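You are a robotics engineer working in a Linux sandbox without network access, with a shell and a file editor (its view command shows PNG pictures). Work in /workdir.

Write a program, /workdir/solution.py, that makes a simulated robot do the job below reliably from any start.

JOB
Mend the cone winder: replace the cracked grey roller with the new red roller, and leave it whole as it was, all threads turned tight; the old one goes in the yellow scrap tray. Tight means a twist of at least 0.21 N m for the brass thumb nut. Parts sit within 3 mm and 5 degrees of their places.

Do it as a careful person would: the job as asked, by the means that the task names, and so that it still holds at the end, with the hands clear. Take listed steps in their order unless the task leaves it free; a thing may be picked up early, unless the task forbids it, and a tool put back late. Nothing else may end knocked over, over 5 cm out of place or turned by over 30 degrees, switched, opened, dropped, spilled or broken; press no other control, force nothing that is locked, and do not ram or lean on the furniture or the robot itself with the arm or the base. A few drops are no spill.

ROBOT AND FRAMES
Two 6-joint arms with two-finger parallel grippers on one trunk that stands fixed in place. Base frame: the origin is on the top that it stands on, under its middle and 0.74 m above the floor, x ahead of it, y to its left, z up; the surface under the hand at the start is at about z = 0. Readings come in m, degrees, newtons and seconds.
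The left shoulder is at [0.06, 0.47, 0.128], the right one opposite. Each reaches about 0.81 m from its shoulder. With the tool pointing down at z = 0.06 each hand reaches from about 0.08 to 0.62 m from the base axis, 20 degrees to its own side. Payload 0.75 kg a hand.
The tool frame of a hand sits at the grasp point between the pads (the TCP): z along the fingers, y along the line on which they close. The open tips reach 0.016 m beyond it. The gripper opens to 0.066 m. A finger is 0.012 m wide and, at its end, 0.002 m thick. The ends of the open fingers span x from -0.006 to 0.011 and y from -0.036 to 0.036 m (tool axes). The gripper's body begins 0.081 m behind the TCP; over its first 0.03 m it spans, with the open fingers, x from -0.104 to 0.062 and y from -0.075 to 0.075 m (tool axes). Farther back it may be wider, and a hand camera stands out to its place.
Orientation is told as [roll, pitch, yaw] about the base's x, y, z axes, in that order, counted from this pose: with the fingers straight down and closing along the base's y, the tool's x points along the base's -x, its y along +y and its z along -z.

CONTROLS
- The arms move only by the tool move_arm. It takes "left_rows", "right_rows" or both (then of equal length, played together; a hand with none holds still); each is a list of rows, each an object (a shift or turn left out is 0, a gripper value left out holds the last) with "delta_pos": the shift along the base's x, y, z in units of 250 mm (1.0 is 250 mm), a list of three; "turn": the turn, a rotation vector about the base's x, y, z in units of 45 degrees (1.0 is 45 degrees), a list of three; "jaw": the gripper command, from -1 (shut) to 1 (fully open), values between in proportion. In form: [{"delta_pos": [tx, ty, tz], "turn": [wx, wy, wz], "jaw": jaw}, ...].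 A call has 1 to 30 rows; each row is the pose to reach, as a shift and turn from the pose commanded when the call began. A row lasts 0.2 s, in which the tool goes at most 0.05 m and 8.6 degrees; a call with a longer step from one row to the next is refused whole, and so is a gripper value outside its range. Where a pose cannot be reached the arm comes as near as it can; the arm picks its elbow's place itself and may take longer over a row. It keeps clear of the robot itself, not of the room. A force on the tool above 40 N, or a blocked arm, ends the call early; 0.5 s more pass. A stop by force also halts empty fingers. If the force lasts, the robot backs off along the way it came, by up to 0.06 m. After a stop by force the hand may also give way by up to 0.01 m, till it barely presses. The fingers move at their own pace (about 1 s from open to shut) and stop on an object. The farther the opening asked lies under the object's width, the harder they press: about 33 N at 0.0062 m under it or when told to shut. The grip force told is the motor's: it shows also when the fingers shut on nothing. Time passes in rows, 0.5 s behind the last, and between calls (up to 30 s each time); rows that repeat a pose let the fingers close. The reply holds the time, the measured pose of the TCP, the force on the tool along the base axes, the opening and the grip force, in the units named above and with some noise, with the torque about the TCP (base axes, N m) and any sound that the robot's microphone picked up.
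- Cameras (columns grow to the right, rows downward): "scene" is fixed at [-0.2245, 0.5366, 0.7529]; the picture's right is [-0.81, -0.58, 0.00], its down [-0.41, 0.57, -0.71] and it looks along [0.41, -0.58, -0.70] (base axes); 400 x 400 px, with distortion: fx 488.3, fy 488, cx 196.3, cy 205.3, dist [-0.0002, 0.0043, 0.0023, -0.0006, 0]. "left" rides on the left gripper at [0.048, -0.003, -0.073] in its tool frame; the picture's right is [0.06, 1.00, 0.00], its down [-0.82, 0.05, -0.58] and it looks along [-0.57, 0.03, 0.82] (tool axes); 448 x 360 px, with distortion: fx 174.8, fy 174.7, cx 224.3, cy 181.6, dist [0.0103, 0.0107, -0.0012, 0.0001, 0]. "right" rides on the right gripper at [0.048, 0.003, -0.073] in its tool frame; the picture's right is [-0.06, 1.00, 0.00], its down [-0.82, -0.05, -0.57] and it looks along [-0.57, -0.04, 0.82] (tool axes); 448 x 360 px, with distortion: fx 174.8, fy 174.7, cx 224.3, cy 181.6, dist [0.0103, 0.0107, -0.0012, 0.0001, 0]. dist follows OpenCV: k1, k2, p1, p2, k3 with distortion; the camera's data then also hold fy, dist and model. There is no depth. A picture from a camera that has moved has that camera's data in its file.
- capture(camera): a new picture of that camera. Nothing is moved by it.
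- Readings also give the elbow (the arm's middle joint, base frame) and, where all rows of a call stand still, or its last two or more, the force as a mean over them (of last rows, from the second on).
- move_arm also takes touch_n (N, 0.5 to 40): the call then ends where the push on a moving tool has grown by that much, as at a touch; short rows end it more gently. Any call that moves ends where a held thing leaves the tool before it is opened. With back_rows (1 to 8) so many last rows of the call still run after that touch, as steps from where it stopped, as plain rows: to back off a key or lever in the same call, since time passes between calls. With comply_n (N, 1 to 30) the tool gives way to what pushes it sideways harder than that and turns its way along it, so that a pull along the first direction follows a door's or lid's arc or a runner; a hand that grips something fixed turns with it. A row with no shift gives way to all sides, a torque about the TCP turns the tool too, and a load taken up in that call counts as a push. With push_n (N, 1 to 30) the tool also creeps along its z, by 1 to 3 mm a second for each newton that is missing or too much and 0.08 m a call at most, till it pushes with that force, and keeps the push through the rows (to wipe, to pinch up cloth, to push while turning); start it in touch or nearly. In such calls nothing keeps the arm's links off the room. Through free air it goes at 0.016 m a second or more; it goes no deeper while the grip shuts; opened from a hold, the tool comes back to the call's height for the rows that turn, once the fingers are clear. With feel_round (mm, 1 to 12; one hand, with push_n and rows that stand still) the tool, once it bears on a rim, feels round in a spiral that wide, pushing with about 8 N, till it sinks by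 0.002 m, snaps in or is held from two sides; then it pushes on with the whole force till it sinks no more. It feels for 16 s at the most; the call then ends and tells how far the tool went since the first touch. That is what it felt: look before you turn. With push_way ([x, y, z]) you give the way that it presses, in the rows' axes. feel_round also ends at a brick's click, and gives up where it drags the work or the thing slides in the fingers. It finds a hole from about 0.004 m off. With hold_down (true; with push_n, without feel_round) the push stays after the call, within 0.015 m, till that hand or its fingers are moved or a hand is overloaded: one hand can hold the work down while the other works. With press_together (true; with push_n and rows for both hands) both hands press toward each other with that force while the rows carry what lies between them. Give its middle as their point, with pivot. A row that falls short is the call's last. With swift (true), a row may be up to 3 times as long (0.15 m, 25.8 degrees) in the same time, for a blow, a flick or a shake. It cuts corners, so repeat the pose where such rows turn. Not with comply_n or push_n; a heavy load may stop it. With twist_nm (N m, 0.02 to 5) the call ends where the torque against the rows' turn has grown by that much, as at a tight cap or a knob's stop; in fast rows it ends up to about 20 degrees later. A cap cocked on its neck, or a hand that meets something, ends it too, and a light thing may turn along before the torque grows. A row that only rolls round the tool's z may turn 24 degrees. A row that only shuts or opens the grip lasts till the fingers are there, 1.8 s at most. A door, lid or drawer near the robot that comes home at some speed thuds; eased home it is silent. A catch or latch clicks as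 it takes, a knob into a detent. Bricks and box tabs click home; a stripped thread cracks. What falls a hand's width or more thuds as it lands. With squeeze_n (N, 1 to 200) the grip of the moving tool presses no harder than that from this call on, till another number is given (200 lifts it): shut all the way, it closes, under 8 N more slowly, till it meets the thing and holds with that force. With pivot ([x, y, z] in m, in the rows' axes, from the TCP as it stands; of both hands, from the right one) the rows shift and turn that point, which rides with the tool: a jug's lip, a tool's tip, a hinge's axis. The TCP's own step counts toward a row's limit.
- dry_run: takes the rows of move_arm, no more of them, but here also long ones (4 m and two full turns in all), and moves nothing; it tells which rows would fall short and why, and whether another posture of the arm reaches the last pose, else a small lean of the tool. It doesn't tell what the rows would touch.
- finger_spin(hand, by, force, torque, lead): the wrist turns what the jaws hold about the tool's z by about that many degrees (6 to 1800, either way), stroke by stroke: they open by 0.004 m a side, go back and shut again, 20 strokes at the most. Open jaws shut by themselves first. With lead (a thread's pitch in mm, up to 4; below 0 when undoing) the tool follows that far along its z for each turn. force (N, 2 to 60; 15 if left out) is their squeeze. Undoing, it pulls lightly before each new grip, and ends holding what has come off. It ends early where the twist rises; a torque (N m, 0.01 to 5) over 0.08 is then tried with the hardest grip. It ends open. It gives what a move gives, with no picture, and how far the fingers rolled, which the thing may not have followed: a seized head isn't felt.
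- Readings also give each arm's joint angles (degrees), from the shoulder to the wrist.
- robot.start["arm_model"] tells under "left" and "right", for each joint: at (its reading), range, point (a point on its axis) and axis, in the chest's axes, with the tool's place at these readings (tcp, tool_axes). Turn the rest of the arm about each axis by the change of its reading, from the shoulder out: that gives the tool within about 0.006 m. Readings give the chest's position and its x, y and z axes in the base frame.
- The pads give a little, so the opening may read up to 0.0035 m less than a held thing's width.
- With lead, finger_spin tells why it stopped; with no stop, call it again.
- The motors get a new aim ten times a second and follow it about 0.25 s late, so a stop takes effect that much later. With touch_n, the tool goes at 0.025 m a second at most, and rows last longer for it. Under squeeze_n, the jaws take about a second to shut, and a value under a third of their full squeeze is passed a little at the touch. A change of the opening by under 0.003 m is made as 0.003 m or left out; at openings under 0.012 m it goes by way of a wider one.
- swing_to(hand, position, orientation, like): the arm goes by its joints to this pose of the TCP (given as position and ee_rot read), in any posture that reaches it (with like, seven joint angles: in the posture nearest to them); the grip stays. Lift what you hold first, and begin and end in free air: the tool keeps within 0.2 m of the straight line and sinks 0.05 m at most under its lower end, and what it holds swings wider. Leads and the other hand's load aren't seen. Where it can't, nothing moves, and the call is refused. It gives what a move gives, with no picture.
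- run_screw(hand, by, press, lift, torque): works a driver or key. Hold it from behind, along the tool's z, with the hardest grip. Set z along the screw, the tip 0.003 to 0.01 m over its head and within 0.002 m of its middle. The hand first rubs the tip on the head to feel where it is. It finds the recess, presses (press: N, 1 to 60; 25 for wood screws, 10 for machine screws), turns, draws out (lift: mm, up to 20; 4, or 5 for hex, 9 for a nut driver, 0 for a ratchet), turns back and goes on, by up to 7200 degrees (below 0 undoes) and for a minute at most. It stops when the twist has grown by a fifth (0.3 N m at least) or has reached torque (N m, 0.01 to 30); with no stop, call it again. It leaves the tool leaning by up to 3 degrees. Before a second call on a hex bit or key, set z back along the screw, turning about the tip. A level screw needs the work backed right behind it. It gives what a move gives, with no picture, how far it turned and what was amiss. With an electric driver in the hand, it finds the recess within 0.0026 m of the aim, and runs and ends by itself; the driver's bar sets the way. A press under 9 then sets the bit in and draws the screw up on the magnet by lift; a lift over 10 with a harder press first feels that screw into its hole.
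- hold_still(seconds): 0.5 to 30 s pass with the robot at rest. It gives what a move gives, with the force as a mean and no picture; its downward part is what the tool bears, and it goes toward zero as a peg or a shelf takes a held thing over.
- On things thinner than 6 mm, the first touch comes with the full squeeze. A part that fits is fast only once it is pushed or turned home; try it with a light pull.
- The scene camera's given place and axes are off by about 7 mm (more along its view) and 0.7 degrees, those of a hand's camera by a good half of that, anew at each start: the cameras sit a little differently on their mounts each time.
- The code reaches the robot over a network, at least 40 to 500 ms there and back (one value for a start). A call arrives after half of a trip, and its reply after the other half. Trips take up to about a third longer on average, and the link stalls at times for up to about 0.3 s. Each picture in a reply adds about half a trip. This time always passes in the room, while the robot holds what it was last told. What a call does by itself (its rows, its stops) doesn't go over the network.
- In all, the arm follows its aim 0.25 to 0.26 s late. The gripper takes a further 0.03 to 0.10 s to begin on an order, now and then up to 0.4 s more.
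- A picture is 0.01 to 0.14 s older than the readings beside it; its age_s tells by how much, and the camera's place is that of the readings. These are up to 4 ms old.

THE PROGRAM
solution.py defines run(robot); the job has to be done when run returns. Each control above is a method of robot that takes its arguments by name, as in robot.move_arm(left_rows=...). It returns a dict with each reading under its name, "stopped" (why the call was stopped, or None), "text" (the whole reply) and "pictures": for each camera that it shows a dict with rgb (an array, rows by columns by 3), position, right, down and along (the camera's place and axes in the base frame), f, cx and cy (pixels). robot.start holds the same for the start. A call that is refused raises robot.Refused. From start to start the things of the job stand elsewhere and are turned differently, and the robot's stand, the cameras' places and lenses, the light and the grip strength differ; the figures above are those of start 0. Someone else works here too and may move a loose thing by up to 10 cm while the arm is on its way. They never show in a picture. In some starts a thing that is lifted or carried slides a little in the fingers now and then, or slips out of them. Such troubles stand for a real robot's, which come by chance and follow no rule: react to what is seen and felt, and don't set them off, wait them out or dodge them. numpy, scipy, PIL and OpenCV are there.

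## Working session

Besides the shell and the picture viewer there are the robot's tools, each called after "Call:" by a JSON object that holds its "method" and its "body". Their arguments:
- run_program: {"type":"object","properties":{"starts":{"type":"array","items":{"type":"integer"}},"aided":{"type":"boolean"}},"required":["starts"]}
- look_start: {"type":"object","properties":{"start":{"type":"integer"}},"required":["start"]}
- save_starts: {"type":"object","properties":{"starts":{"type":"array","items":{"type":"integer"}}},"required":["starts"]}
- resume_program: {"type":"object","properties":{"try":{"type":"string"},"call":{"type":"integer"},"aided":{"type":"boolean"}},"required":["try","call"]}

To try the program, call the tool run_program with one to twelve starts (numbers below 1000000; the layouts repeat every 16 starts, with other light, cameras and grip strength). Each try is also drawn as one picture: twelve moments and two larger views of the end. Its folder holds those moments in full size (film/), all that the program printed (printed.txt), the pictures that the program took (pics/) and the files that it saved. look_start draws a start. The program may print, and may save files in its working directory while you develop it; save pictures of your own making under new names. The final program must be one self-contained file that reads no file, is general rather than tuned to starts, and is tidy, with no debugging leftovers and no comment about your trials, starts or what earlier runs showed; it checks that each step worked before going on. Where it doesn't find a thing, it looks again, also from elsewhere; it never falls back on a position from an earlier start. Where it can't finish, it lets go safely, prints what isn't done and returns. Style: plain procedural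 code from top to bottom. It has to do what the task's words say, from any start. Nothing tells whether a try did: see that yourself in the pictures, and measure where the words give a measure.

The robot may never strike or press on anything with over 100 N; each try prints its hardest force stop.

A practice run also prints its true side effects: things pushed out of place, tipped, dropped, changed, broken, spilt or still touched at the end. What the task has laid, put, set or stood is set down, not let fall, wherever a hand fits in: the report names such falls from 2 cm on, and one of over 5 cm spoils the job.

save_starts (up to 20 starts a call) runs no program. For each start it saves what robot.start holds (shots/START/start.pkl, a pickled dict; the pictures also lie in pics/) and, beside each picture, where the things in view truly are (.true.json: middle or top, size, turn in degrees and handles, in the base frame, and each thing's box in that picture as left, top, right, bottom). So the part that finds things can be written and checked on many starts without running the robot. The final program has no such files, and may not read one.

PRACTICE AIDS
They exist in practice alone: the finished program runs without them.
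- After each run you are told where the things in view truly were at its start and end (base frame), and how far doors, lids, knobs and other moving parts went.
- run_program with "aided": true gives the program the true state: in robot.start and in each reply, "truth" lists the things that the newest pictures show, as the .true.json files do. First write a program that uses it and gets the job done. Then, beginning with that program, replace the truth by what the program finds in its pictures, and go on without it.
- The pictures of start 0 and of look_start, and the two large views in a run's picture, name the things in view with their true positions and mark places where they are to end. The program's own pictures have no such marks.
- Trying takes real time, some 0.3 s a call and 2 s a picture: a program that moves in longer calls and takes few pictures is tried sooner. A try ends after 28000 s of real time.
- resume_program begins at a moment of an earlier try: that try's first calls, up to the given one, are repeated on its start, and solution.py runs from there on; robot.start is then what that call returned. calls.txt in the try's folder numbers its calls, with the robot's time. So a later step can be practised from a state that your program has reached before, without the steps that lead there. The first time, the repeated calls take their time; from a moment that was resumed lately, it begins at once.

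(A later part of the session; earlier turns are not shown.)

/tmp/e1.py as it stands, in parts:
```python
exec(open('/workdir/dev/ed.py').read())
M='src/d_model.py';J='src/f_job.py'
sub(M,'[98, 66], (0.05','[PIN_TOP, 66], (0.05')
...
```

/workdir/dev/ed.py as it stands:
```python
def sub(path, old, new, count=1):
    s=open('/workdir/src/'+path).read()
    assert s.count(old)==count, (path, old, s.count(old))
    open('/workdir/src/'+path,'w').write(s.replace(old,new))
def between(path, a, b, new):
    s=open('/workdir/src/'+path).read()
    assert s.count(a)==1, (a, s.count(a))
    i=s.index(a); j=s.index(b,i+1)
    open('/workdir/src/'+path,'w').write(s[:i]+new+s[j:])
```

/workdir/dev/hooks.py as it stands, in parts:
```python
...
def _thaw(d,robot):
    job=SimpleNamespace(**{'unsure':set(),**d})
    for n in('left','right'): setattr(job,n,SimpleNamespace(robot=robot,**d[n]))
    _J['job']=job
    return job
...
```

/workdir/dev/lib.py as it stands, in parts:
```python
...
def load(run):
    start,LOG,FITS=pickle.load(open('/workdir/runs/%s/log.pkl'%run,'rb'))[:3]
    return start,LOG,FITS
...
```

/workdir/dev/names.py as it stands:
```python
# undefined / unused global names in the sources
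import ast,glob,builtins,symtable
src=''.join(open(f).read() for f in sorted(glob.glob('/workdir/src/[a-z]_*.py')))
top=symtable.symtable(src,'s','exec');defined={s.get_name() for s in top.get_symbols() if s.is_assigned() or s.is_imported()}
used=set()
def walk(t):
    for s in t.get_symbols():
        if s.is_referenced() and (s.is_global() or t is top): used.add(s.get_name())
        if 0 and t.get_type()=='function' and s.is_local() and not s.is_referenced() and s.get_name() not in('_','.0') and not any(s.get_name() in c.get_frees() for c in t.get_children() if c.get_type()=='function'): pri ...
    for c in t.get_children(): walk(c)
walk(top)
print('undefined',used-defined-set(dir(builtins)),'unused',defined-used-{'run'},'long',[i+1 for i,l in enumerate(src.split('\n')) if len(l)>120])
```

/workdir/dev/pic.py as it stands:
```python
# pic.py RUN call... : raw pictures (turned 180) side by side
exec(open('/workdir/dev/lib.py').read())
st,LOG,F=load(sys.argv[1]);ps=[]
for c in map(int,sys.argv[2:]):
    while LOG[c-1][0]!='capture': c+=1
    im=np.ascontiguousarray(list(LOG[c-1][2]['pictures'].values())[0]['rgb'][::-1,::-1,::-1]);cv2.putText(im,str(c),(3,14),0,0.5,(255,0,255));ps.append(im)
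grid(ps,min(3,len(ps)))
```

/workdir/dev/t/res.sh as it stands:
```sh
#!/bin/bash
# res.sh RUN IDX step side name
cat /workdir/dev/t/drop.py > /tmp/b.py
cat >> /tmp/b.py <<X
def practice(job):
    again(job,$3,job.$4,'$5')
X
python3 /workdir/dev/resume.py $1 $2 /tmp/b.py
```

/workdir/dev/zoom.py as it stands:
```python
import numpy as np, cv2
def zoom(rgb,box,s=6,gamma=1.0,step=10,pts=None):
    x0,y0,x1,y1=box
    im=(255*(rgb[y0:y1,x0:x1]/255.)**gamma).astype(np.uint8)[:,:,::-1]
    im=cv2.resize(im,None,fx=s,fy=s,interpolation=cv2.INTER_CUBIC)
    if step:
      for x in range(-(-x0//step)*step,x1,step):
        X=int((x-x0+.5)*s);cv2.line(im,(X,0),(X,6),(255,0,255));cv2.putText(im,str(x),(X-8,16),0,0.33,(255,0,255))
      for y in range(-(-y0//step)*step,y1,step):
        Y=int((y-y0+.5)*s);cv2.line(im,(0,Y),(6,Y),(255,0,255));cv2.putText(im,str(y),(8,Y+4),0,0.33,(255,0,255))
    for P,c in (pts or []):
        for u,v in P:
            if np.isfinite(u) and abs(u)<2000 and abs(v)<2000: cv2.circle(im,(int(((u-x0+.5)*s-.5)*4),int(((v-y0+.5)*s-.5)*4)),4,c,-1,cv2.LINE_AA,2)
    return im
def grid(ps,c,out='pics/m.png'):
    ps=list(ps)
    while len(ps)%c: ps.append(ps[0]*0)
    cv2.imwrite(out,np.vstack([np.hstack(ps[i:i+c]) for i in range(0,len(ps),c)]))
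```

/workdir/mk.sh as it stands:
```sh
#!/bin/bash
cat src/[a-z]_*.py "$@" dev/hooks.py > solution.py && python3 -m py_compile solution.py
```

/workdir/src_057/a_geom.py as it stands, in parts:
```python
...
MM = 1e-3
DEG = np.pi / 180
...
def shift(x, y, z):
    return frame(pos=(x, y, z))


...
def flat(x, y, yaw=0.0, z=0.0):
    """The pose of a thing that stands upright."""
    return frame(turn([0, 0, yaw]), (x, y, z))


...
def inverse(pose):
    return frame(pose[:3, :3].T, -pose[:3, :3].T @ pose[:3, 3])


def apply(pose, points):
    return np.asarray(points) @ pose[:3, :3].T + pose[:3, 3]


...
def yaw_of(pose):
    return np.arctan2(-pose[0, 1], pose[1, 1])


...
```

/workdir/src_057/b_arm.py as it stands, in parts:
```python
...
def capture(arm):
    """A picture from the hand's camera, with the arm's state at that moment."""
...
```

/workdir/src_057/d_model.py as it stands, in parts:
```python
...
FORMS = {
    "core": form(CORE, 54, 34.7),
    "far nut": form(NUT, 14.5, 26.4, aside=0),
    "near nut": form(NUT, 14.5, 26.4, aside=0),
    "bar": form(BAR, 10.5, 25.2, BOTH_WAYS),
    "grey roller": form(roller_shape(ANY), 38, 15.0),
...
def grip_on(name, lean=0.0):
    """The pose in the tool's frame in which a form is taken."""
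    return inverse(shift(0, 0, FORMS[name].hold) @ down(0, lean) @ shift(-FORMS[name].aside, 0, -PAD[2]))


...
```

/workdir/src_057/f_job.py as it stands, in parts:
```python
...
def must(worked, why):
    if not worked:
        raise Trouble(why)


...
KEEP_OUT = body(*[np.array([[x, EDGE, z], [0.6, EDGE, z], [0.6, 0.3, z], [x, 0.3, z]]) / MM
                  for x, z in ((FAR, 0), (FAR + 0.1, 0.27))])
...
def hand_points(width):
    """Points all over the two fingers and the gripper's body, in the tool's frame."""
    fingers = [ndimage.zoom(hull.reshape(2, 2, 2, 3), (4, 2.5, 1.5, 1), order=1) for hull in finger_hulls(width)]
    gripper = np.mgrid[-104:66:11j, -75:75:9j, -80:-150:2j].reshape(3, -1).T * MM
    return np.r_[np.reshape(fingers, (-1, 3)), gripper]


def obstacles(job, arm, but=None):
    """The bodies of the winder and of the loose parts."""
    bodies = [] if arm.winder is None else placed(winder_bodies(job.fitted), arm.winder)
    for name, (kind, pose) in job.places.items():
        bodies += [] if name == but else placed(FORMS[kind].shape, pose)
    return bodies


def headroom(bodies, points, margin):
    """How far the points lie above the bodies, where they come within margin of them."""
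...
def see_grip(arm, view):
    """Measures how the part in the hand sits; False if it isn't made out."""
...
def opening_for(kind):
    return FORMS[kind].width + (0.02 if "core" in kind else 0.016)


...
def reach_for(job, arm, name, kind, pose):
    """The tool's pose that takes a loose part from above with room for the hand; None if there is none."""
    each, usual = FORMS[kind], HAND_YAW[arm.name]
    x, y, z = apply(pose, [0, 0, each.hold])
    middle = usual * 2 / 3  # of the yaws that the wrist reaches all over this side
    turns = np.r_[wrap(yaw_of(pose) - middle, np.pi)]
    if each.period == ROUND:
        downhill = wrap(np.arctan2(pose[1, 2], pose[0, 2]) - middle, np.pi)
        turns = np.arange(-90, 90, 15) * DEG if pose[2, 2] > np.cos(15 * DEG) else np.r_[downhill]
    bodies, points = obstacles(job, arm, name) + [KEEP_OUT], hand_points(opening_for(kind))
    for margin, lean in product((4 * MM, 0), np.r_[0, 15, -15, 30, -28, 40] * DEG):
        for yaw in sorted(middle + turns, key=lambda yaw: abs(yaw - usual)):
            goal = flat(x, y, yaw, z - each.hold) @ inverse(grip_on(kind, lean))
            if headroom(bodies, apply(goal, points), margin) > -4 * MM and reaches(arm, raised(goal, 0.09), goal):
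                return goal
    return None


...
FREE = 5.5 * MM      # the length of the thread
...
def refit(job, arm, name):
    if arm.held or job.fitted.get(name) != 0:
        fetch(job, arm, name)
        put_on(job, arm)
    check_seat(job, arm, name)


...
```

```bash
cd /workdir && sed -i "s#M='src/d_model.py';J='src/f_job.py'#M='d_model.py';J='f_job.py'#" /tmp/e1.py && python3 /tmp/e1.py && ./mk.sh && python3 dev/names.py; for r in runs/057_start3[2-9]; do awk '/unscrew \[/{n=0} /roll True/{n++; z=$6} /draw_off/&&n{printf "%d(%s) ",n,z; n=0} END{print ""}' $r/trace.txt; done; grep -A45 "unscrew \['far" runs/057_start33/trace.txt | cut -c1-140 | tail -22; cat dev/t/drop.py
```

```text
undefined set() unused set() long []
27(7.2) 27(10.8) 
27(5.8) 27(7.1) 
27(5.2) 27(6.4) 
27(7.1) 27(5.1) 4(8.3) 
27(8.7) 27(9.5) 48(2.1) 
27(6.4) 27(7.3) 
27(6.3) 27(6.3) 
27(7.5) 27(8.8) 
 165   roll True [-0.1 -1.1 4.0 | -0.7 0.5 43.9] w 25.1 F [-2 -8 -2] b 0.0 Tz -0.14
 170   roll True [0.5 -0.6 4.8 | -0.6 0.5 44.1] w 25.1 F [-2 -4  0] b 0.0 Tz -0.14
 179   roll True [0.2 -1.0 6.1 | -0.7 0.7 44.7] w 25.1 F [ -4 -13  -4] b 0.0 Tz -0.08
 183   roll True [0.2 -0.5 5.9 | -0.5 0.6 44.9] w 25.1 F [-2 -7 -5] b 0.0 Tz -0.09
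 191   roll True [0.4 -0.5 5.3 | -0.4 0.5 45.4] w 25.1 F [-2 -6  0] b 0.0 Tz -0.06
 193   look f120 1.00/234 W [137.4 -67.0 0.8 | 0.4 -0.0 -95.0]
 197   roll True [0.9 0.0 6.0 | -0.5 0.4 44.3] w 25.1 F [-1 -9 -1] b 0.0 Tz -0.15
 205   roll True [0.9 -0.3 6.1 | -0.6 0.4 44.4] w 25.1 F [ -4 -13  -3] b 0.0 Tz -0.01
 210   roll True [0.1 -1.0 6.7 | -0.5 0.8 45.0] w 25.1 F [0 3 2] b 0.0 Tz 0.00
 218   roll True [-0.1 -0.7 3.7 | 0.1 0.6 44.9] w 25.1 F [2 5 1] b 0.0 Tz 0.01
 223   roll True [0.4 -0.1 4.2 | 0.0 0.2 44.8] w 25.1 F [0 0 0] b 0.0 Tz -0.04
 225   look f121 1.00/228 W [137.5 -66.9 0.9 | 0.4 -0.0 -95.0]
 231   roll True [-0.2 -0.3 5.8 | 0.1 0.6 44.2] w 25.1 F [ 0 -3  0] b 0.0 Tz -0.08
 235   look f123 1.00/265 W [137.2 -67.0 0.5 | -0.1 0.1 -95.1] held 0.91/64 grip [0.7 -0.1 -1.8 | 0.2 -0.1 0.1] seat [0.5 0.4 5.2 | -0.0 -0.
 235   draw_off 
 242    slide True [0.1 -1.5 0.4 | 0.2 -0.3 -0.2] w 25.1 F [-3 -9 -6] b 0.0 Tz -0.01
 243    look f125 0.97/287 W [137.4 -67.2 0.5 | 0.0 0.0 -95.2] held 0.99/69 grip [0.9 -0.0 -2.0 | 0.2 -0.2 0.1] seat [-0.2 1.7 17.3 | -0.2 0
 244  set_down ['far nut']
 247   carried at 28
 253   slide False [0.5 0.2 -7.8 | 0.2 0.6 -0.3] w 25.1 F [ 8  0 12] b 8.6 Tz 0.13
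 256  stands f129 0.43/35 [-0.9 -2.1 1.3 | 0.9 -0.0 0.3]
 256 park ['near nut']
def drop_at(job,arm,name,x,y,yaw,lean,h):
    fetch(job,arm,name)
    goal=at_height(arm,shift(x,y,0.1)@down(yaw*DEG,lean*DEG),h)
    go_over(job,arm,goal);move(arm,goal)
    set_jaw(arm,OPEN);arm.robot.hold_still(seconds=1.5)
    print('dropped',name,x,y,yaw,lean,h,len(_LOG))
def again(job,step,arm,name):
    for attempt in range(2):
        try:
            recover(job,arm,name);step(job,arm,name);print('OK',name,len(_LOG));return True
        except (Trouble,arm.robot.Refused) as t: print('Trouble',t)
    return False
```

```bash
cd /workdir && cat > /tmp/e2.py <<'E'
exec(open('/workdir/dev/ed.py').read())
sub('f_job.py','''    for stroke in range(45):
        if job.fitted[name] == FREE and stroke % 3 == 0:''','''    for stroke in range(46):
        if job.fitted[name] == FREE and stroke % 9 == 0:''')
E
python3 /tmp/e2.py; sed -i "s/job=SimpleNamespace(\*\*{'unsure':set(),\*\*d})/job=SimpleNamespace(**{'unsure':set(),'centres':{'core':np.zeros(2)},**d})/" dev/hooks.py; python3 dev/resume.py 056_start26 | awk '$2>=570 && $2<=600' | head; awk '$1>=574 && $1<=600' runs/056_start26/trace.txt | cut -c1-200; python3 dev/pic.py 056_start26 586 590 594
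```

```text
32 577 set_down bar None ['grey roller']
33 580 recover bar None ['grey roller']
34 585 park None None ['grey roller']
35 585 take_from_table None None ['grey roller']
36 585 locate None None ['grey roller']
37 585 close_in None None ['grey roller']
38 591 close_in None None ['grey roller']
39 593 close_in None None ['grey roller']
 575    slide True [-0.4 -1.7 -2.0 | -0.2 -0.2 0.2] w 25.3 F [-1 -2 -9] b -0.2 Tz 0.01
 576    look f417 1.00/261 W [168.0 5.3 0.5 | 0.1 0.1 -115.2] held 0.81/199 grip [-0.6 0.2 -1.6 | -0.6 -0.4 -0.0] seat [0.6 2.4 68.8 | 0.0 0.8 -0.2]
 577  set_down ['bar']
 578   !! DROP bar at [174. -85. 114.]
 579   !! move_arm t=1240.3 stopped=None heard: thud
 580   XX go_over: the bar slipped
 580 recover ['bar']
 583  look f419 1.00/376 W [167.8 5.3 0.4 | 0.1 0.3 -115.2]
 585  look f420 1.00/394 W [167.9 5.3 0.3 | 0.1 0.3 -115.2]
 585  seat bar f430 0.27/40 False
 585 park ['bar']
 585  take_from_table ['bar']
 585   locate ['bar']
 585    close_in ['bar']
 588     loose bar [ 173 -104   -5] -1 f432 0.66/97; bar [ 176 -104   -8] -1 f433 0.66/95 
 588     no reach
 591    loose bar [ 173 -104    0] -1 f499 0.61/70; bar [ 158 -104   -5] -1 f500 0.48/54 
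 591    close_in ['bar']
 593     loose bar [ 174 -104    0] -1 f516 0.78/93; bar [ 174 -104    0] -1 f517 0.76/90 
 593     no reach
 593    close_in ['bar']
 595     loose bar [ 174 -102    6] -1 f625 0.91/125; bar [ 174 -103    0] -1 f584 0.68/89 
 595     no reach
 597    loose bar [ 174 -104    4] -1 f651 0.82/84; bar [ 189 -103    2] -1 f652 0.60/61 
 599    loose  none, best ['f673 0.38/58 [355 -25   2]', 'f670 0.38/53 [355 -12   4]']
```

View /workdir/pics/m.png

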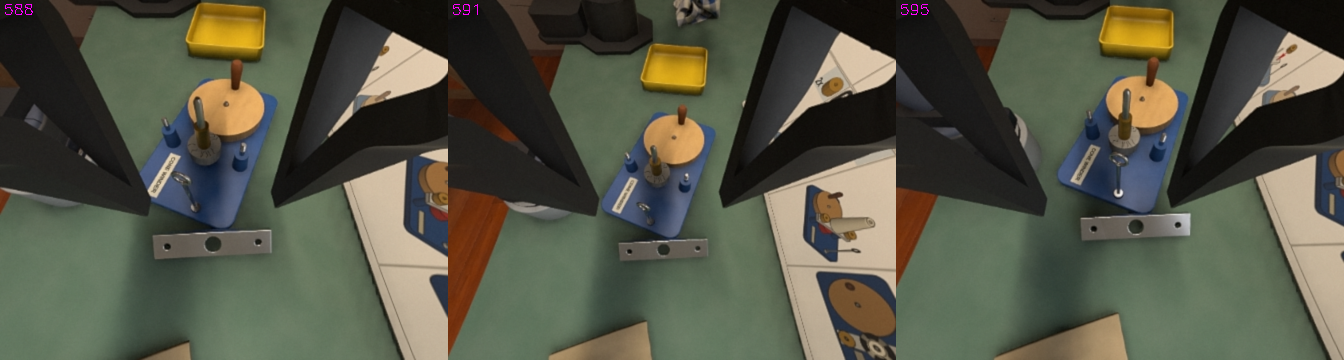

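```bash
cd /workdir && cat > /tmp/e3.py <<'E'
exec(open('/workdir/dev/ed.py').read())
J='f_job.py'
sub(J,'''    x, y, z = apply(pose, [0, 0, each.hold])
    middle =''','''    middle =''')
sub(J,'''    for margin, lean in product((4 * MM, 0), np.r_[0, 15, -15, 30, -28, 40] * DEG):
''','''    alongs = [0, 0.025, -0.025] if kind == "bar" else [0]
    for along, margin, lean in product(alongs, (4 * MM, 0), np.r_[0, 15, -15, 30, -28, 40] * DEG):
        x, y, z = apply(pose, [along, 0, each.hold])
''')
sub(J,'''def is_upright(arm):
    return -arm.grip[2, 2] > np.cos(10 * DEG)
''','''def is_held_well(arm):
    """Whether the held part is upright in the fingers, and they have it by its middle."""
    return -arm.grip[2, 2] > np.cos(10 * DEG) and abs(arm.grip[0, 3]) < 0.018
''')
sub(J,'must(is_upright(arm), "the %s has turned in the fingers" % name)','must(is_held_well(arm), "the %s has shifted in the fingers" % name)')
sub(J,'''        if arm.held and (name == "grey roller" or arm.held == name and see_grip(arm, capture(arm)) and is_upright(arm)):
''','''        ready = arm.held == name and see_grip(arm, capture(arm)) and is_held_well(arm)
        if ready or arm.held and name == "grey roller":
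''')
E
python3 /tmp/e3.py && python3 dev/names.py && dev/t/res.sh 056_start26 33 park right bar
```

```text
undefined set() unused set() long []
resume at call 580 recover
```

Call:
{"method": "resume_program", "body": {"try": "056_start26", "call": 580}}

```text
start 26: the program ran to its end; ended at 1381 s after 59 calls; force stops 0; side effects: none; picture: runs/058_start26/film.png
truly, at the start (base frame, m): blue winder base middle [0.178, 0.034, 0.052], turned -116.0 degrees; crank wheel middle [0.198, 0.075, 0.043], turned -116.0 degrees; new red roller middle [0.105, -0.246, 0.03], turned -79.0 degrees; bridge bar middle [0.166, 0.009, 0.044], turned -116.0 degrees; cream winding core middle [0.166, 0.009, 0.099], turned -116.0 degrees; brass thumb nut middle [0.124, 0.03, 0.055], turned -116.0 degrees; brass thumb nut middle [0.209, -0.011, 0.055], turned -116.0 degrees; cracked grey roller middle [0.166, 0.009, 0.042], turned -116.0 degrees; scrap top [0.214, 0.289, 0.004], turned -100.0 degrees; cone winder leaflet middle [0.434, -0.035, 0.133], turned -93.0 degrees; yellow scrap tray middle [0.214, 0.289, 0.013], turned -100.0 degrees; spares board middle [0.105, -0.246, 0.003], turned -79.0 degrees
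truly, at the end (base frame, m): blue winder base middle [0.178, 0.033, 0.052], turned -115.0 degrees; crank wheel middle [0.197, 0.074, 0.043], turned -115.0 degrees; new red roller middle [0.105, -0.246, 0.03], turned -79.0 degrees; bridge bar middle [0.172, -0.102, 0.01], turned -91.0 degrees; cream winding core middle [0.398, -0.56, 0.043], turned -89.0 degrees; brass thumb nut middle [0.357, -0.482, 0.008], turned -113.0 degrees; brass thumb nut middle [0.3, -0.483, 0.008], turned -156.0 degrees; cracked grey roller middle [0.166, 0.008, 0.042], turned -115.0 degrees; scrap top [0.214, 0.289, 0.004], turned -100.0 degrees; yellow scrap tray middle [0.214, 0.289, 0.013], turned -100.0 degrees; blue towel middle [0.29, 0.566, 0.026], its own corners [[0.234, 0.48, 0.009], [0.267, 0.535, 0.001], [0.325, 0.65, 0.001], [0.23, 0.53, 0.014]], 16% lying open; spares board middle [0.105, -0.246, 0.003], turned -79.0 degrees
 619    XX locate: the bar is not to be seen within reach
Trouble the bar is not to be seen within reach
 639    XX locate: the bar is not to be seen within reach
Trouble the bar is not to be seen within reach
cpu 20.0 calls 639 pics 23
```

```bash
cd /workdir && head -30 runs/058_start26/trace.txt | cut -c1-200; cat > /tmp/t1.py <<'E'
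exec(open('/workdir/dev/lib.py').read())
d=pickle.load(open('/workdir/runs/056_start26/log.pkl','rb'))
S=d[3][39][2]
job=SimpleNamespace(**S)
arm=SimpleNamespace(**S['right'])
pose=flat(0.174,-0.103,-1*DEG,0.004)
print(arm.winder[:3,3],yaw_of(arm.winder)/DEG, apply(arm.winder,[0.071,0.022,0.1]))
bodies=obstacles(job,arm,'bar');points=hand_points(opening_for('bar'))
for along in (0,0.025,-0.025,0.035,-0.035,0.045,-0.045):
  for yaw in (-1,179):
    x,y,z=apply(pose,[along,0,FORMS['bar'].hold])
    out=[]
    for lean in (0,15,-15,30,-28,40):
        goal=flat(x,y,yaw*DEG,z-FORMS['bar'].hold)@inverse(grip_on('bar',lean*DEG))
        P=apply(goal,points);h=[headroom([b],P,0) for b in bodies+[KEEP_OUT]]
        out.append('%d:%.0f(%d)'%(lean,min(h)*1e3,np.argmin(h)))
    print(along,yaw,out)
print(len(bodies))
E
python3 /tmp/t1.py
```

```text
 580 recover ['bar']
 583  look f0 1.00/374 W [167.8 5.4 0.2 | 0.1 0.3 -115.2]
 585  look f1 1.00/390 W [168.0 5.4 0.3 | 0.1 0.3 -115.2]
 585  seat bar f11 0.26/38 False
 585 park ['bar']
 585  take_from_table ['bar']
 585   locate ['bar']
 585    close_in ['bar']
 588     loose bar [ 173 -104   -5] -1 f13 0.67/98; bar [ 158 -104   -7] -1 f14 0.56/83 
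 588     no reach
 591    loose bar [ 173 -104    1] -1 f80 0.57/65; bar [ 158 -104   -5] -1 f81 0.47/54 
 591    close_in ['bar']
 593     loose bar [ 173 -104   -1] -1 f97 0.78/92; bar [ 173 -104   -1] -1 f98 0.75/89 
 593     no reach
 593    close_in ['bar']
 595     loose bar [ 174 -103    3] -1 f214 0.77/102; bar [ 186 -103   -5] -1 f165 0.58/78 
 596     reach yaw -1 tilt 40
 599     loose bar [ 153 -105  -11] -1 f235 0.77/167; bar [ 187 -106  -10] -1 f238 0.77/127 
 600     reach yaw -1 tilt 30
 604     loose  none, best ['f340 0.59/87 [ 179 -105   -4]', 'f326 0.57/84 [ 179 -105   -4]']
 607    loose bar [ 174 -103    3] -1 f366 0.85/86; bar [ 158 -103    2] -1 f368 0.60/61 
 607    close_in ['bar']
 609     loose bar [ 174 -105    1] -1 f431 0.79/112; bar [ 160 -103   -4] -1 f384 0.59/80 
 609     no reach
 611    loose  none, best ['f452 0.40/56 [355 -11   3]', 'f451 0.39/46 [357   8   2]']
 613    loose bar [ 173 -102    5] 179 f469 0.80/63; bar [ 156 -101    5] 178 f471 0.64/51 
 613    close_in ['bar']
 615     loose  none, best ['f508 0.52/110 [122 -43  57]', 'f544 0.49/109 [107 -41  51]']
 619    loose  none, best ['f555 0.28/42 [ 116 -541    4]', 'f556 0.27/40 [ 137 -520    3]']
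 619    XX locate: the bar is not to be seen within reach
[0.17 0.01 0.  ] -115.15029066136783 [ 0.16 -0.07  0.1 ]
0 -1 ['0:-79(0)', '15:-82(0)', '-15:-76(0)', '30:-86(0)', '-28:-10(16)', '40:-89(0)']
0 179 ['0:-79(0)', '15:-66(0)', '-15:-82(0)', '30:-11(16)', '-28:-85(0)', '40:-11(16)']
0.025 -1 ['0:-9(16)', '15:-40(0)', '-15:-8(16)', '30:-66(0)', '-28:-68(30)', '40:-78(0)']
0.025 179 ['0:-9(16)', '15:-9(16)', '-15:-35(0)', '30:-10(16)', '-28:-64(0)', '40:-28(30)']
-0.025 -1 ['0:-79(0)', '15:-76(0)', '-15:-82(0)', '30:-65(0)', '-28:-85(0)', '40:-65(0)']
-0.025 179 ['0:-79(0)', '15:-82(0)', '-15:-76(0)', '30:-86(0)', '-28:-67(0)', '40:-89(0)']
0.035 -1 ['0:1(16)', '15:-2(16)', '-15:-2(30)', '30:-54(0)', '-28:-92(30)', '40:-69(0)']
0.035 179 ['0:-0(0)', '15:13(16)', '-15:-31(0)', '30:21(30)', '-28:-49(0)', '40:-53(30)']
-0.035 -1 ['0:-69(0)', '15:-66(0)', '-15:-71(0)', '30:5(16)', '-28:-74(0)', '40:11(16)']
-0.035 179 ['0:-69(0)', '15:-72(0)', '-15:-66(0)', '30:-76(0)', '-28:5(16)', '40:-74(0)']
0.045 -1 ['0:20(16)', '15:-16(0)', '-15:-26(30)', '30:-27(0)', '-28:-117(30)', '40:-58(0)']
0.045 179 ['0:-0(0)', '15:53(16)', '-15:16(16)', '30:-3(30)', '-28:-45(0)', '40:-77(30)']
-0.045 -1 ['0:-40(0)', '15:-13(0)', '-15:-73(0)', '30:24(0)', '-28:-78(0)', '40:24(16)']
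-0.045 179 ['0:-40(0)', '15:-74(0)', '-15:-29(0)', '30:-79(0)', '-28:21(16)', '40:-84(0)']
30
```

```bash
cd /workdir && sed -i 's/alongs = \[0, 0.025, -0.025\]/alongs = [0, 0.036, -0.036]/' src/f_job.py && dev/t/res.sh 056_start26 33 park right bar
```

```text
resume at call 580 recover
```

Call:
{"method": "resume_program", "body": {"try": "056_start26", "call": 580}}

```text
start 26: the program ran to its end; ended at 1378 s after 62 calls; force stops 0; side effects: none; picture: runs/059_start26/film.png
truly, at the start (base frame, m): blue winder base middle [0.178, 0.034, 0.052], turned -116.0 degrees; crank wheel middle [0.198, 0.075, 0.043], turned -116.0 degrees; new red roller middle [0.105, -0.246, 0.03], turned -79.0 degrees; bridge bar middle [0.166, 0.009, 0.044], turned -116.0 degrees; cream winding core middle [0.166, 0.009, 0.099], turned -116.0 degrees; brass thumb nut middle [0.124, 0.03, 0.055], turned -116.0 degrees; brass thumb nut middle [0.209, -0.011, 0.055], turned -116.0 degrees; cracked grey roller middle [0.166, 0.009, 0.042], turned -116.0 degrees; scrap top [0.214, 0.289, 0.004], turned -100.0 degrees; cone winder leaflet middle [0.434, -0.035, 0.133], turned -93.0 degrees; yellow scrap tray middle [0.214, 0.289, 0.013], turned -100.0 degrees; spares board middle [0.105, -0.246, 0.003], turned -79.0 degrees
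truly, at the end (base frame, m): blue winder base middle [0.178, 0.033, 0.052], turned -115.0 degrees; crank wheel middle [0.197, 0.074, 0.043], turned -115.0 degrees; new red roller middle [0.105, -0.246, 0.03], turned -79.0 degrees; bridge bar middle [0.172, -0.1, 0.013], turned 58.0 degrees; cream winding core middle [0.398, -0.56, 0.043], turned -89.0 degrees; brass thumb nut middle [0.357, -0.482, 0.008], turned -113.0 degrees; brass thumb nut middle [0.3, -0.483, 0.008], turned -156.0 degrees; cracked grey roller middle [0.166, 0.008, 0.042], turned -115.0 degrees; scrap top [0.214, 0.289, 0.004], turned -100.0 degrees; yellow scrap tray middle [0.214, 0.289, 0.013], turned -100.0 degrees; blue towel middle [0.29, 0.566, 0.026], its own corners [[0.234, 0.48, 0.009], [0.267, 0.535, 0.001], [0.325, 0.65, 0.001], [0.23, 0.53, 0.014]], 16% lying open; spares board middle [0.105, -0.246, 0.003], turned -79.0 degrees
 619   XX take_from_table: the fingers missed the bar
Trouble the fingers missed the bar
 642    XX locate: the bar is not to be seen within reach
Trouble the bar is not to be seen within reach
cpu 17.0 calls 642 pics 19
```

```bash
cd /workdir && cut -c1-200 runs/059_start26/trace.txt | sed -n 8,50p; python3 dev/pic.py 059_start26 8 16 20 25 42 50
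```

```text
 585    close_in ['bar']
 588     loose bar [ 173 -104   -7] -1 f13 0.71/104; bar [ 177 -104   -9] -1 f14 0.69/100 
 589     reach yaw -1 tilt 30
 592     loose bar [ 178 -105  -10] -1 f79 0.66/114; bar [ 185 -105  -10] -1 f80 0.60/97 
 593     reach yaw -1 tilt 30
 595     loose  none, best ['f202 0.70/118 [ 179 -104    0]', 'f195 0.59/104 [ 178 -104   -4]']
 598    loose bar [ 174 -104    2] -1 f214 0.56/64; bar [ 182 -105   -4] -1 f215 0.53/60 
 598    close_in ['bar']
 600     loose bar [ 173 -104    0] -1 f232 0.67/79; bar [ 173 -104    0] -1 f231 0.64/76 
 601     reach yaw -1 tilt 0
 604     loose bar [ 174 -103    5] -1 f304 0.75/161 
 605     reach yaw -1 tilt 0
 607     loose bar [ 176 -103    4] -1 f322 0.72/193; bar [ 175 -105  -11] -1 f325 0.80/190 
 608   reach yaw -1 tilt 0
 612   slide True [-0.4 0.2 -0.2 | -0.1 -0.2 -0.0] w 40.8 F [2 3 6] b 0.0 Tz 0.04
 617   settle True [-0.1 0.0 -0.6 | 0.1 0.0 0.1]
 619   XX take_from_table: the fingers missed the bar
 619 recover ['bar']
 622  look f383 1.00/374 W [168.0 5.0 0.4 | 0.1 0.3 -115.2]
 624  look f384 1.00/386 W [167.8 5.2 0.3 | 0.1 0.3 -115.2]
 624  seat bar f394 0.27/39 False
 624 park ['bar']
 624  take_from_table ['bar']
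 624   locate ['bar']
 624    close_in ['bar']
 627     loose  none, best ['f436 0.48/61 [173 -85  16]', 'f416 0.47/61 [172 -89  20]']
 630    loose  none, best ['f465 0.38/47 [ 396 -127    4]', 'f470 0.36/39 [175 -85  15]']
 632    loose  none, best ['f484 0.54/71 [ 352 -186    5]', 'f488 0.39/36 [172 -83  14]']
 634    loose  none, best ['f500 0.39/54 [355 -11   3]', 'f503 0.38/56 [355 -22   3]']
 636    loose bar [150 -99   3] -1 f521 0.53/41; bar [173 -86  15] -1 f527 0.49/35 
 636    close_in ['bar']
 638     loose  none, best ['f587 0.50/51 [172 -81   8]', 'f595 0.50/54 [178 -81  11]']
 638    close_in ['bar']
 640     loose  none, best ['f646 0.39/53 [159 -87  37]', 'f656 0.39/59 [172 -85  33]']
 642    loose  none, best ['f670 0.28/42 [ 120 -536    1]', 'f673 0.27/39 [ 138 -520    3]']
 642    XX locate: the bar is not to be seen within reach
```

View /workdir/pics/m.png

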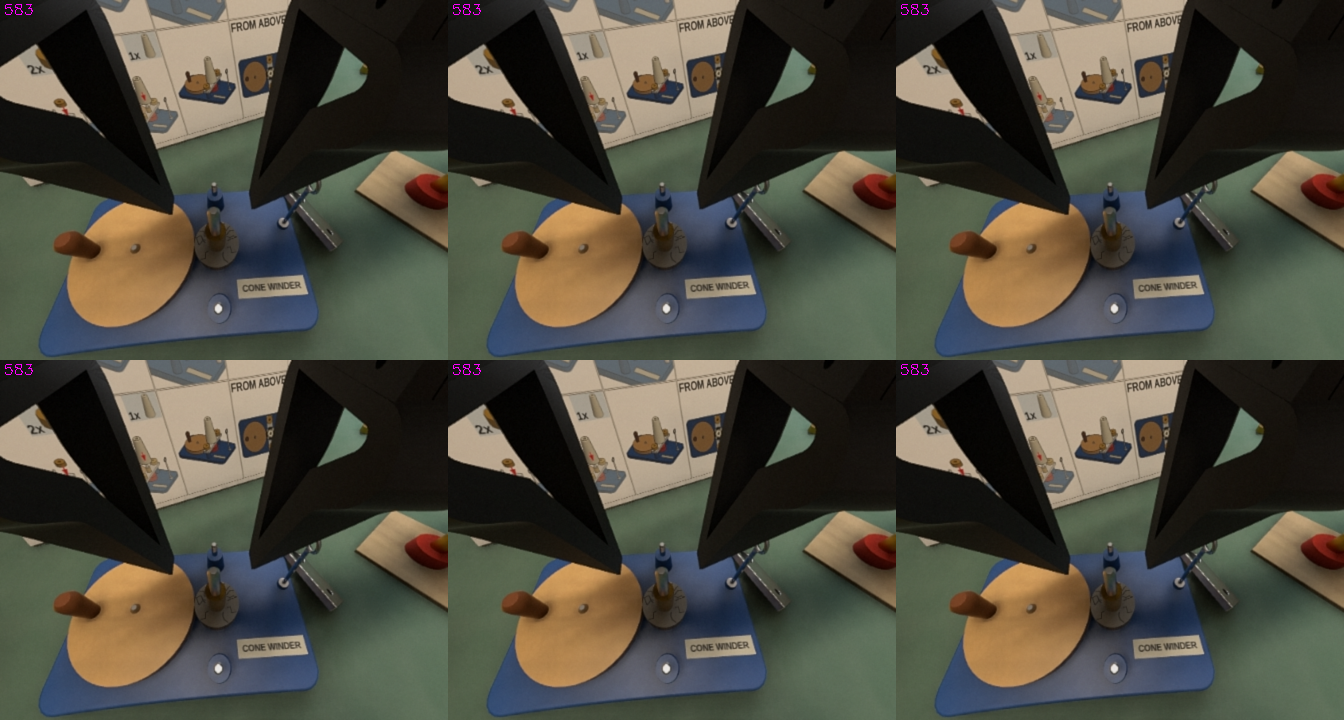

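```bash
cd /workdir && python3 dev/resume.py 057_start33 | grep -n -E "refit|take_from" | head; cat > /tmp/b.py <<'E'
def practice(job):
    global reach_for
    plain=reach_for
    def off(job,arm,name,kind,pose):
        if pose[0,3]>0.4: return plain(job,arm,name,kind,pose)
        return plain(job,arm,name,kind,pose)@shift(-0.036,0,0)
    reach_for=off
    refit(job,job.right,'bar')
E
cat dev/resume.py
```

```text
27:26 555 refit None None []
28:27 555 take_from_table None None []
33:32 598 refit None None ['red roller']
34:33 598 take_from_table None None ['red roller']
42:41 651 take_from_table None None ['red roller', 'bar']
50:49 838 take_from_table None None ['red roller', 'bar', 'far nut']
57:56 1044 refit None None ['red roller', 'bar', 'far nut', 'near nut']
58:57 1044 take_from_table None None ['red roller', 'bar', 'far nut', 'near nut']
# resume.py RUN            -> lists states
# resume.py RUN IDX body.py -> builds solution.py that thaws that state and runs body(job)
import sys,pickle,base64,subprocess,zlib
run=sys.argv[1]
L=pickle.load(open('/workdir/runs/%s/log.pkl'%run,'rb'))
if len(sys.argv)==2:
    for i,(c,n,d) in enumerate(L[3]): print(i,c,n,d['right']['held'],d['left']['held'],list(d['fitted']))
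    print('end',len(L[1]));sys.exit()
c,n,d=(len(L[1]),'end',L[4]) if sys.argv[2]=='end' else L[3][int(sys.argv[2])]
st={k:v for k,v in L[0].items()}
st['pictures']={k:{a:b for a,b in p.items() if a!='rgb'} for k,p in st['pictures'].items()}
blob=base64.b64encode(zlib.compress(pickle.dumps((d,st,c)))).decode()
body=open(sys.argv[3]).read()
open('/tmp/res.py','w').write('\n\n'+body+'''
def run(robot):
    import base64,zlib
    d,st,c=_pickle.loads(zlib.decompress(base64.b64decode(%r)))
    _J['start']=st;_LOG.extend([('skip',{},None)]*c)
    practice(_thaw(d,robot))
'''%blob)
subprocess.check_call(['./mk.sh','/tmp/res.py']);print('resume at call',c,n)
```

```bash
cd /workdir && python3 dev/resume.py 057_start33 32 /tmp/b.py
```

```text
resume at call 598 refit
```

Call:
{"method": "resume_program", "body": {"try": "057_start33", "call": 598}}

```text
start 33: the program ran to its end; ended at 1426 s after 92 calls; force stops 0; side effects: none; picture: runs/060_start33/film.png
truly, at the start (base frame, m): blue winder base middle [0.139, -0.036, 0.052], turned -95.0 degrees; crank wheel middle [0.143, 0.009, 0.043], turned -95.0 degrees; new red roller middle [0.174, -0.286, 0.03], turned -99.0 degrees; bridge bar middle [0.136, -0.064, 0.044], turned -95.0 degrees; cream winding core middle [0.136, -0.064, 0.099], turned -95.0 degrees; brass thumb nut middle [0.089, -0.06, 0.055], turned -95.0 degrees; brass thumb nut middle [0.183, -0.068, 0.055], turned -95.0 degrees; cracked grey roller middle [0.136, -0.064, 0.042], turned -95.0 degrees; scrap top [0.175, 0.286, 0.004], turned -82.0 degrees; cone winder leaflet middle [0.43, -0.048, 0.133], turned -100.0 degrees; spares board middle [0.174, -0.286, 0.003], turned -99.0 degrees; yellow scrap tray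 middle [0.175, 0.286, 0.013], turned -82.0 degrees
truly, at the end (base frame, m): blue winder base middle [0.138, -0.038, 0.052], turned -95.0 degrees; crank wheel middle [0.142, 0.007, 0.043], turned -95.0 degrees; new red roller middle [0.136, -0.065, 0.042], turned -104.0 degrees; bridge bar middle [0.136, -0.064, 0.044], turned -95.0 degrees; cracked grey roller middle [0.173, 0.287, 0.028], turned 17.0 degrees; scrap top [0.175, 0.286, 0.004], turned -82.0 degrees; spares board middle [0.174, -0.287, 0.003], turned -99.0 degrees; yellow scrap tray middle [0.175, 0.286, 0.013], turned -82.0 degrees; blue towel middle [0.29, 0.516, 0.026], its own corners [[0.234, 0.43, 0.009], [0.267, 0.485, 0.001], [0.325, 0.6, 0.001], [0.23, 0.48, 0.014]], 16% lying open; cone winder leaflet middle [0.43, -0.048, 0.133], turned -100.0 degrees
cpu 2.9 calls 690 pics 18
```

```bash
cd /workdir && cut -c1-190 runs/060_start33/trace.txt | grep -v "settle\|slide" | head -40; ./mk.sh
```

```text
 598 refit ['bar']
 598  take_from_table ['bar']
 598   locate ['bar']
 598    close_in ['bar']
 602     loose bar [ 301 -626   -3] 0 f1 0.71/101; bar [ 301 -626   -3] 0 f0 0.69/99 
 603     reach yaw 0 tilt 0
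 606     loose bar [ 301 -625   -3] 0 f6 1.00/204; bar [ 301 -626   -3] 0 f7 1.00/203 
 607     reach yaw 0 tilt 0
 609     loose bar [ 301 -625   -3] 0 f12 1.00/258; bar [ 301 -625   -3] 0 f13 1.00/257 
 610   reach yaw 0 tilt 0
 619  grip True f18 0.95/266 [-35.4 -0.1 0.1 | -0.3 -0.6 0.0]
 619  lay_on_turning_spot ['bar']
 619   set_down ['bar']
 621    carried at 28
 623    grip True f21 0.78/220 [-35.4 0.1 -1.0 | -0.2 -0.7 0.2]
 631  take_from_table ['bar']
 631   locate ['bar']
 631    close_in ['bar']
 634     loose bar [ 501 -622   -5] 89 f23 0.85/131; bar [ 501 -622   -5] 89 f22 0.85/131 
 637     loose bar [ 501 -622   -5] 89 f29 0.76/151; bar [ 501 -622   -4] 89 f28 0.75/150 
 640     loose bar [ 501 -621   -5] 90 f35 0.70/174; bar [ 501 -621   -4] 90 f36 0.68/168 
 648  grip True f42 0.72/188 [0.7 -0.1 2.0 | 0.1 0.9 -0.0]
 648  put_on 
 651   carried at 111
 652   look f44 1.00/267 W [137.6 -67.4 0.7 | 0.1 0.1 -94.8] held 0.79/209 grip [1.1 -0.2 1.8 | 0.2 -0.2 -0.3] seat [0.5 -0.8 70.1 | -1.0 -0.8 -0.3]
 652   pass_tip 
 659    look f46 0.99/321 W [137.2 -67.5 0.8 | 0.0 -0.0 -94.7] held 0.83/219 grip [1.0 -0.2 1.8 | 0.2 -0.2 -0.3] seat [0.5 -0.3 29.4 | 0.3 -0.1 0.0]
 668    dip 10.2 -> [0.7 -1.5 20.9 | -0.8 0.1 0.5] w 25.3 F [-2 -5  2] b 0.0 Tz 0.00
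 669    look f48 0.99/326 W [137.1 -67.2 1.1 | -0.1 -0.2 -94.7] held 0.81/214 grip [1.0 -0.2 1.8 | 0.2 -0.2 -0.3] seat [0.7 -1.9 20.6 | -0.7 0.0 0.4]
 669   pass_tip 
 672    look f50 1.00/333 W [137.1 -67.1 1.1 | -0.1 -0.2 -94.7] held 0.86/227 grip [1.1 -0.2 1.8 | 0.2 -0.2 -0.3] seat [-0.0 -0.2 21.7 | -0.2 0.3 0.1]
 673    dip 10.7 -> [-0.1 -0.9 13.0 | -1.2 0.4 0.1] w 25.3 F [0 0 4] b 0.0 Tz 0.01
 674    look f52 0.98/314 W [136.9 -67.0 1.1 | -0.2 -0.2 -94.7] held 0.80/212 grip [1.0 -0.1 1.7 | 0.3 -0.3 -0.3] seat [-0.0 -1.0 12.9 | -1.2 0.2 0.0]
 674   pass_tip 
 675    look f54 0.98/311 W [136.9 -66.9 1.1 | -0.2 -0.2 -94.7] held 0.80/213 grip [1.0 -0.2 1.7 | 0.3 -0.3 -0.3] seat [-0.0 -1.0 12.9 | -1.2 0.2 0.0]
 677    dip 9.9 -> [-0.1 -1.3 3.1 | -1.5 0.3 0.1] w 25.3 F [-1 -1  5] b 0.0 Tz 0.01
 678    grip True f57 0.69/184 [1.0 -0.1 1.7 | 0.2 -0.7 -0.3]
 678    look f58 0.96/300 W [136.9 -66.9 1.3 | -0.2 -0.1 -94.6] held 0.69/184 grip [1.0 -0.1 1.7 | 0.2 -0.7 -0.3] seat [-0.1 -1.2 2.9 | -1.7 -0.1 0.1]
 685   look f60 0.94/297 W [136.8 -66.8 1.3 | -0.2 -0.0 -94.6] held 0.75/200 grip [1.0 -0.2 1.8 | -0.0 -1.3 -0.3] seat [0.7 0.0 -1.3 | -0.0 -0.7 -0.1]
 690  look f61 0.98/356 W [137.3 -67.1 1.0 | -0.2 0.0 -94.7]
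```

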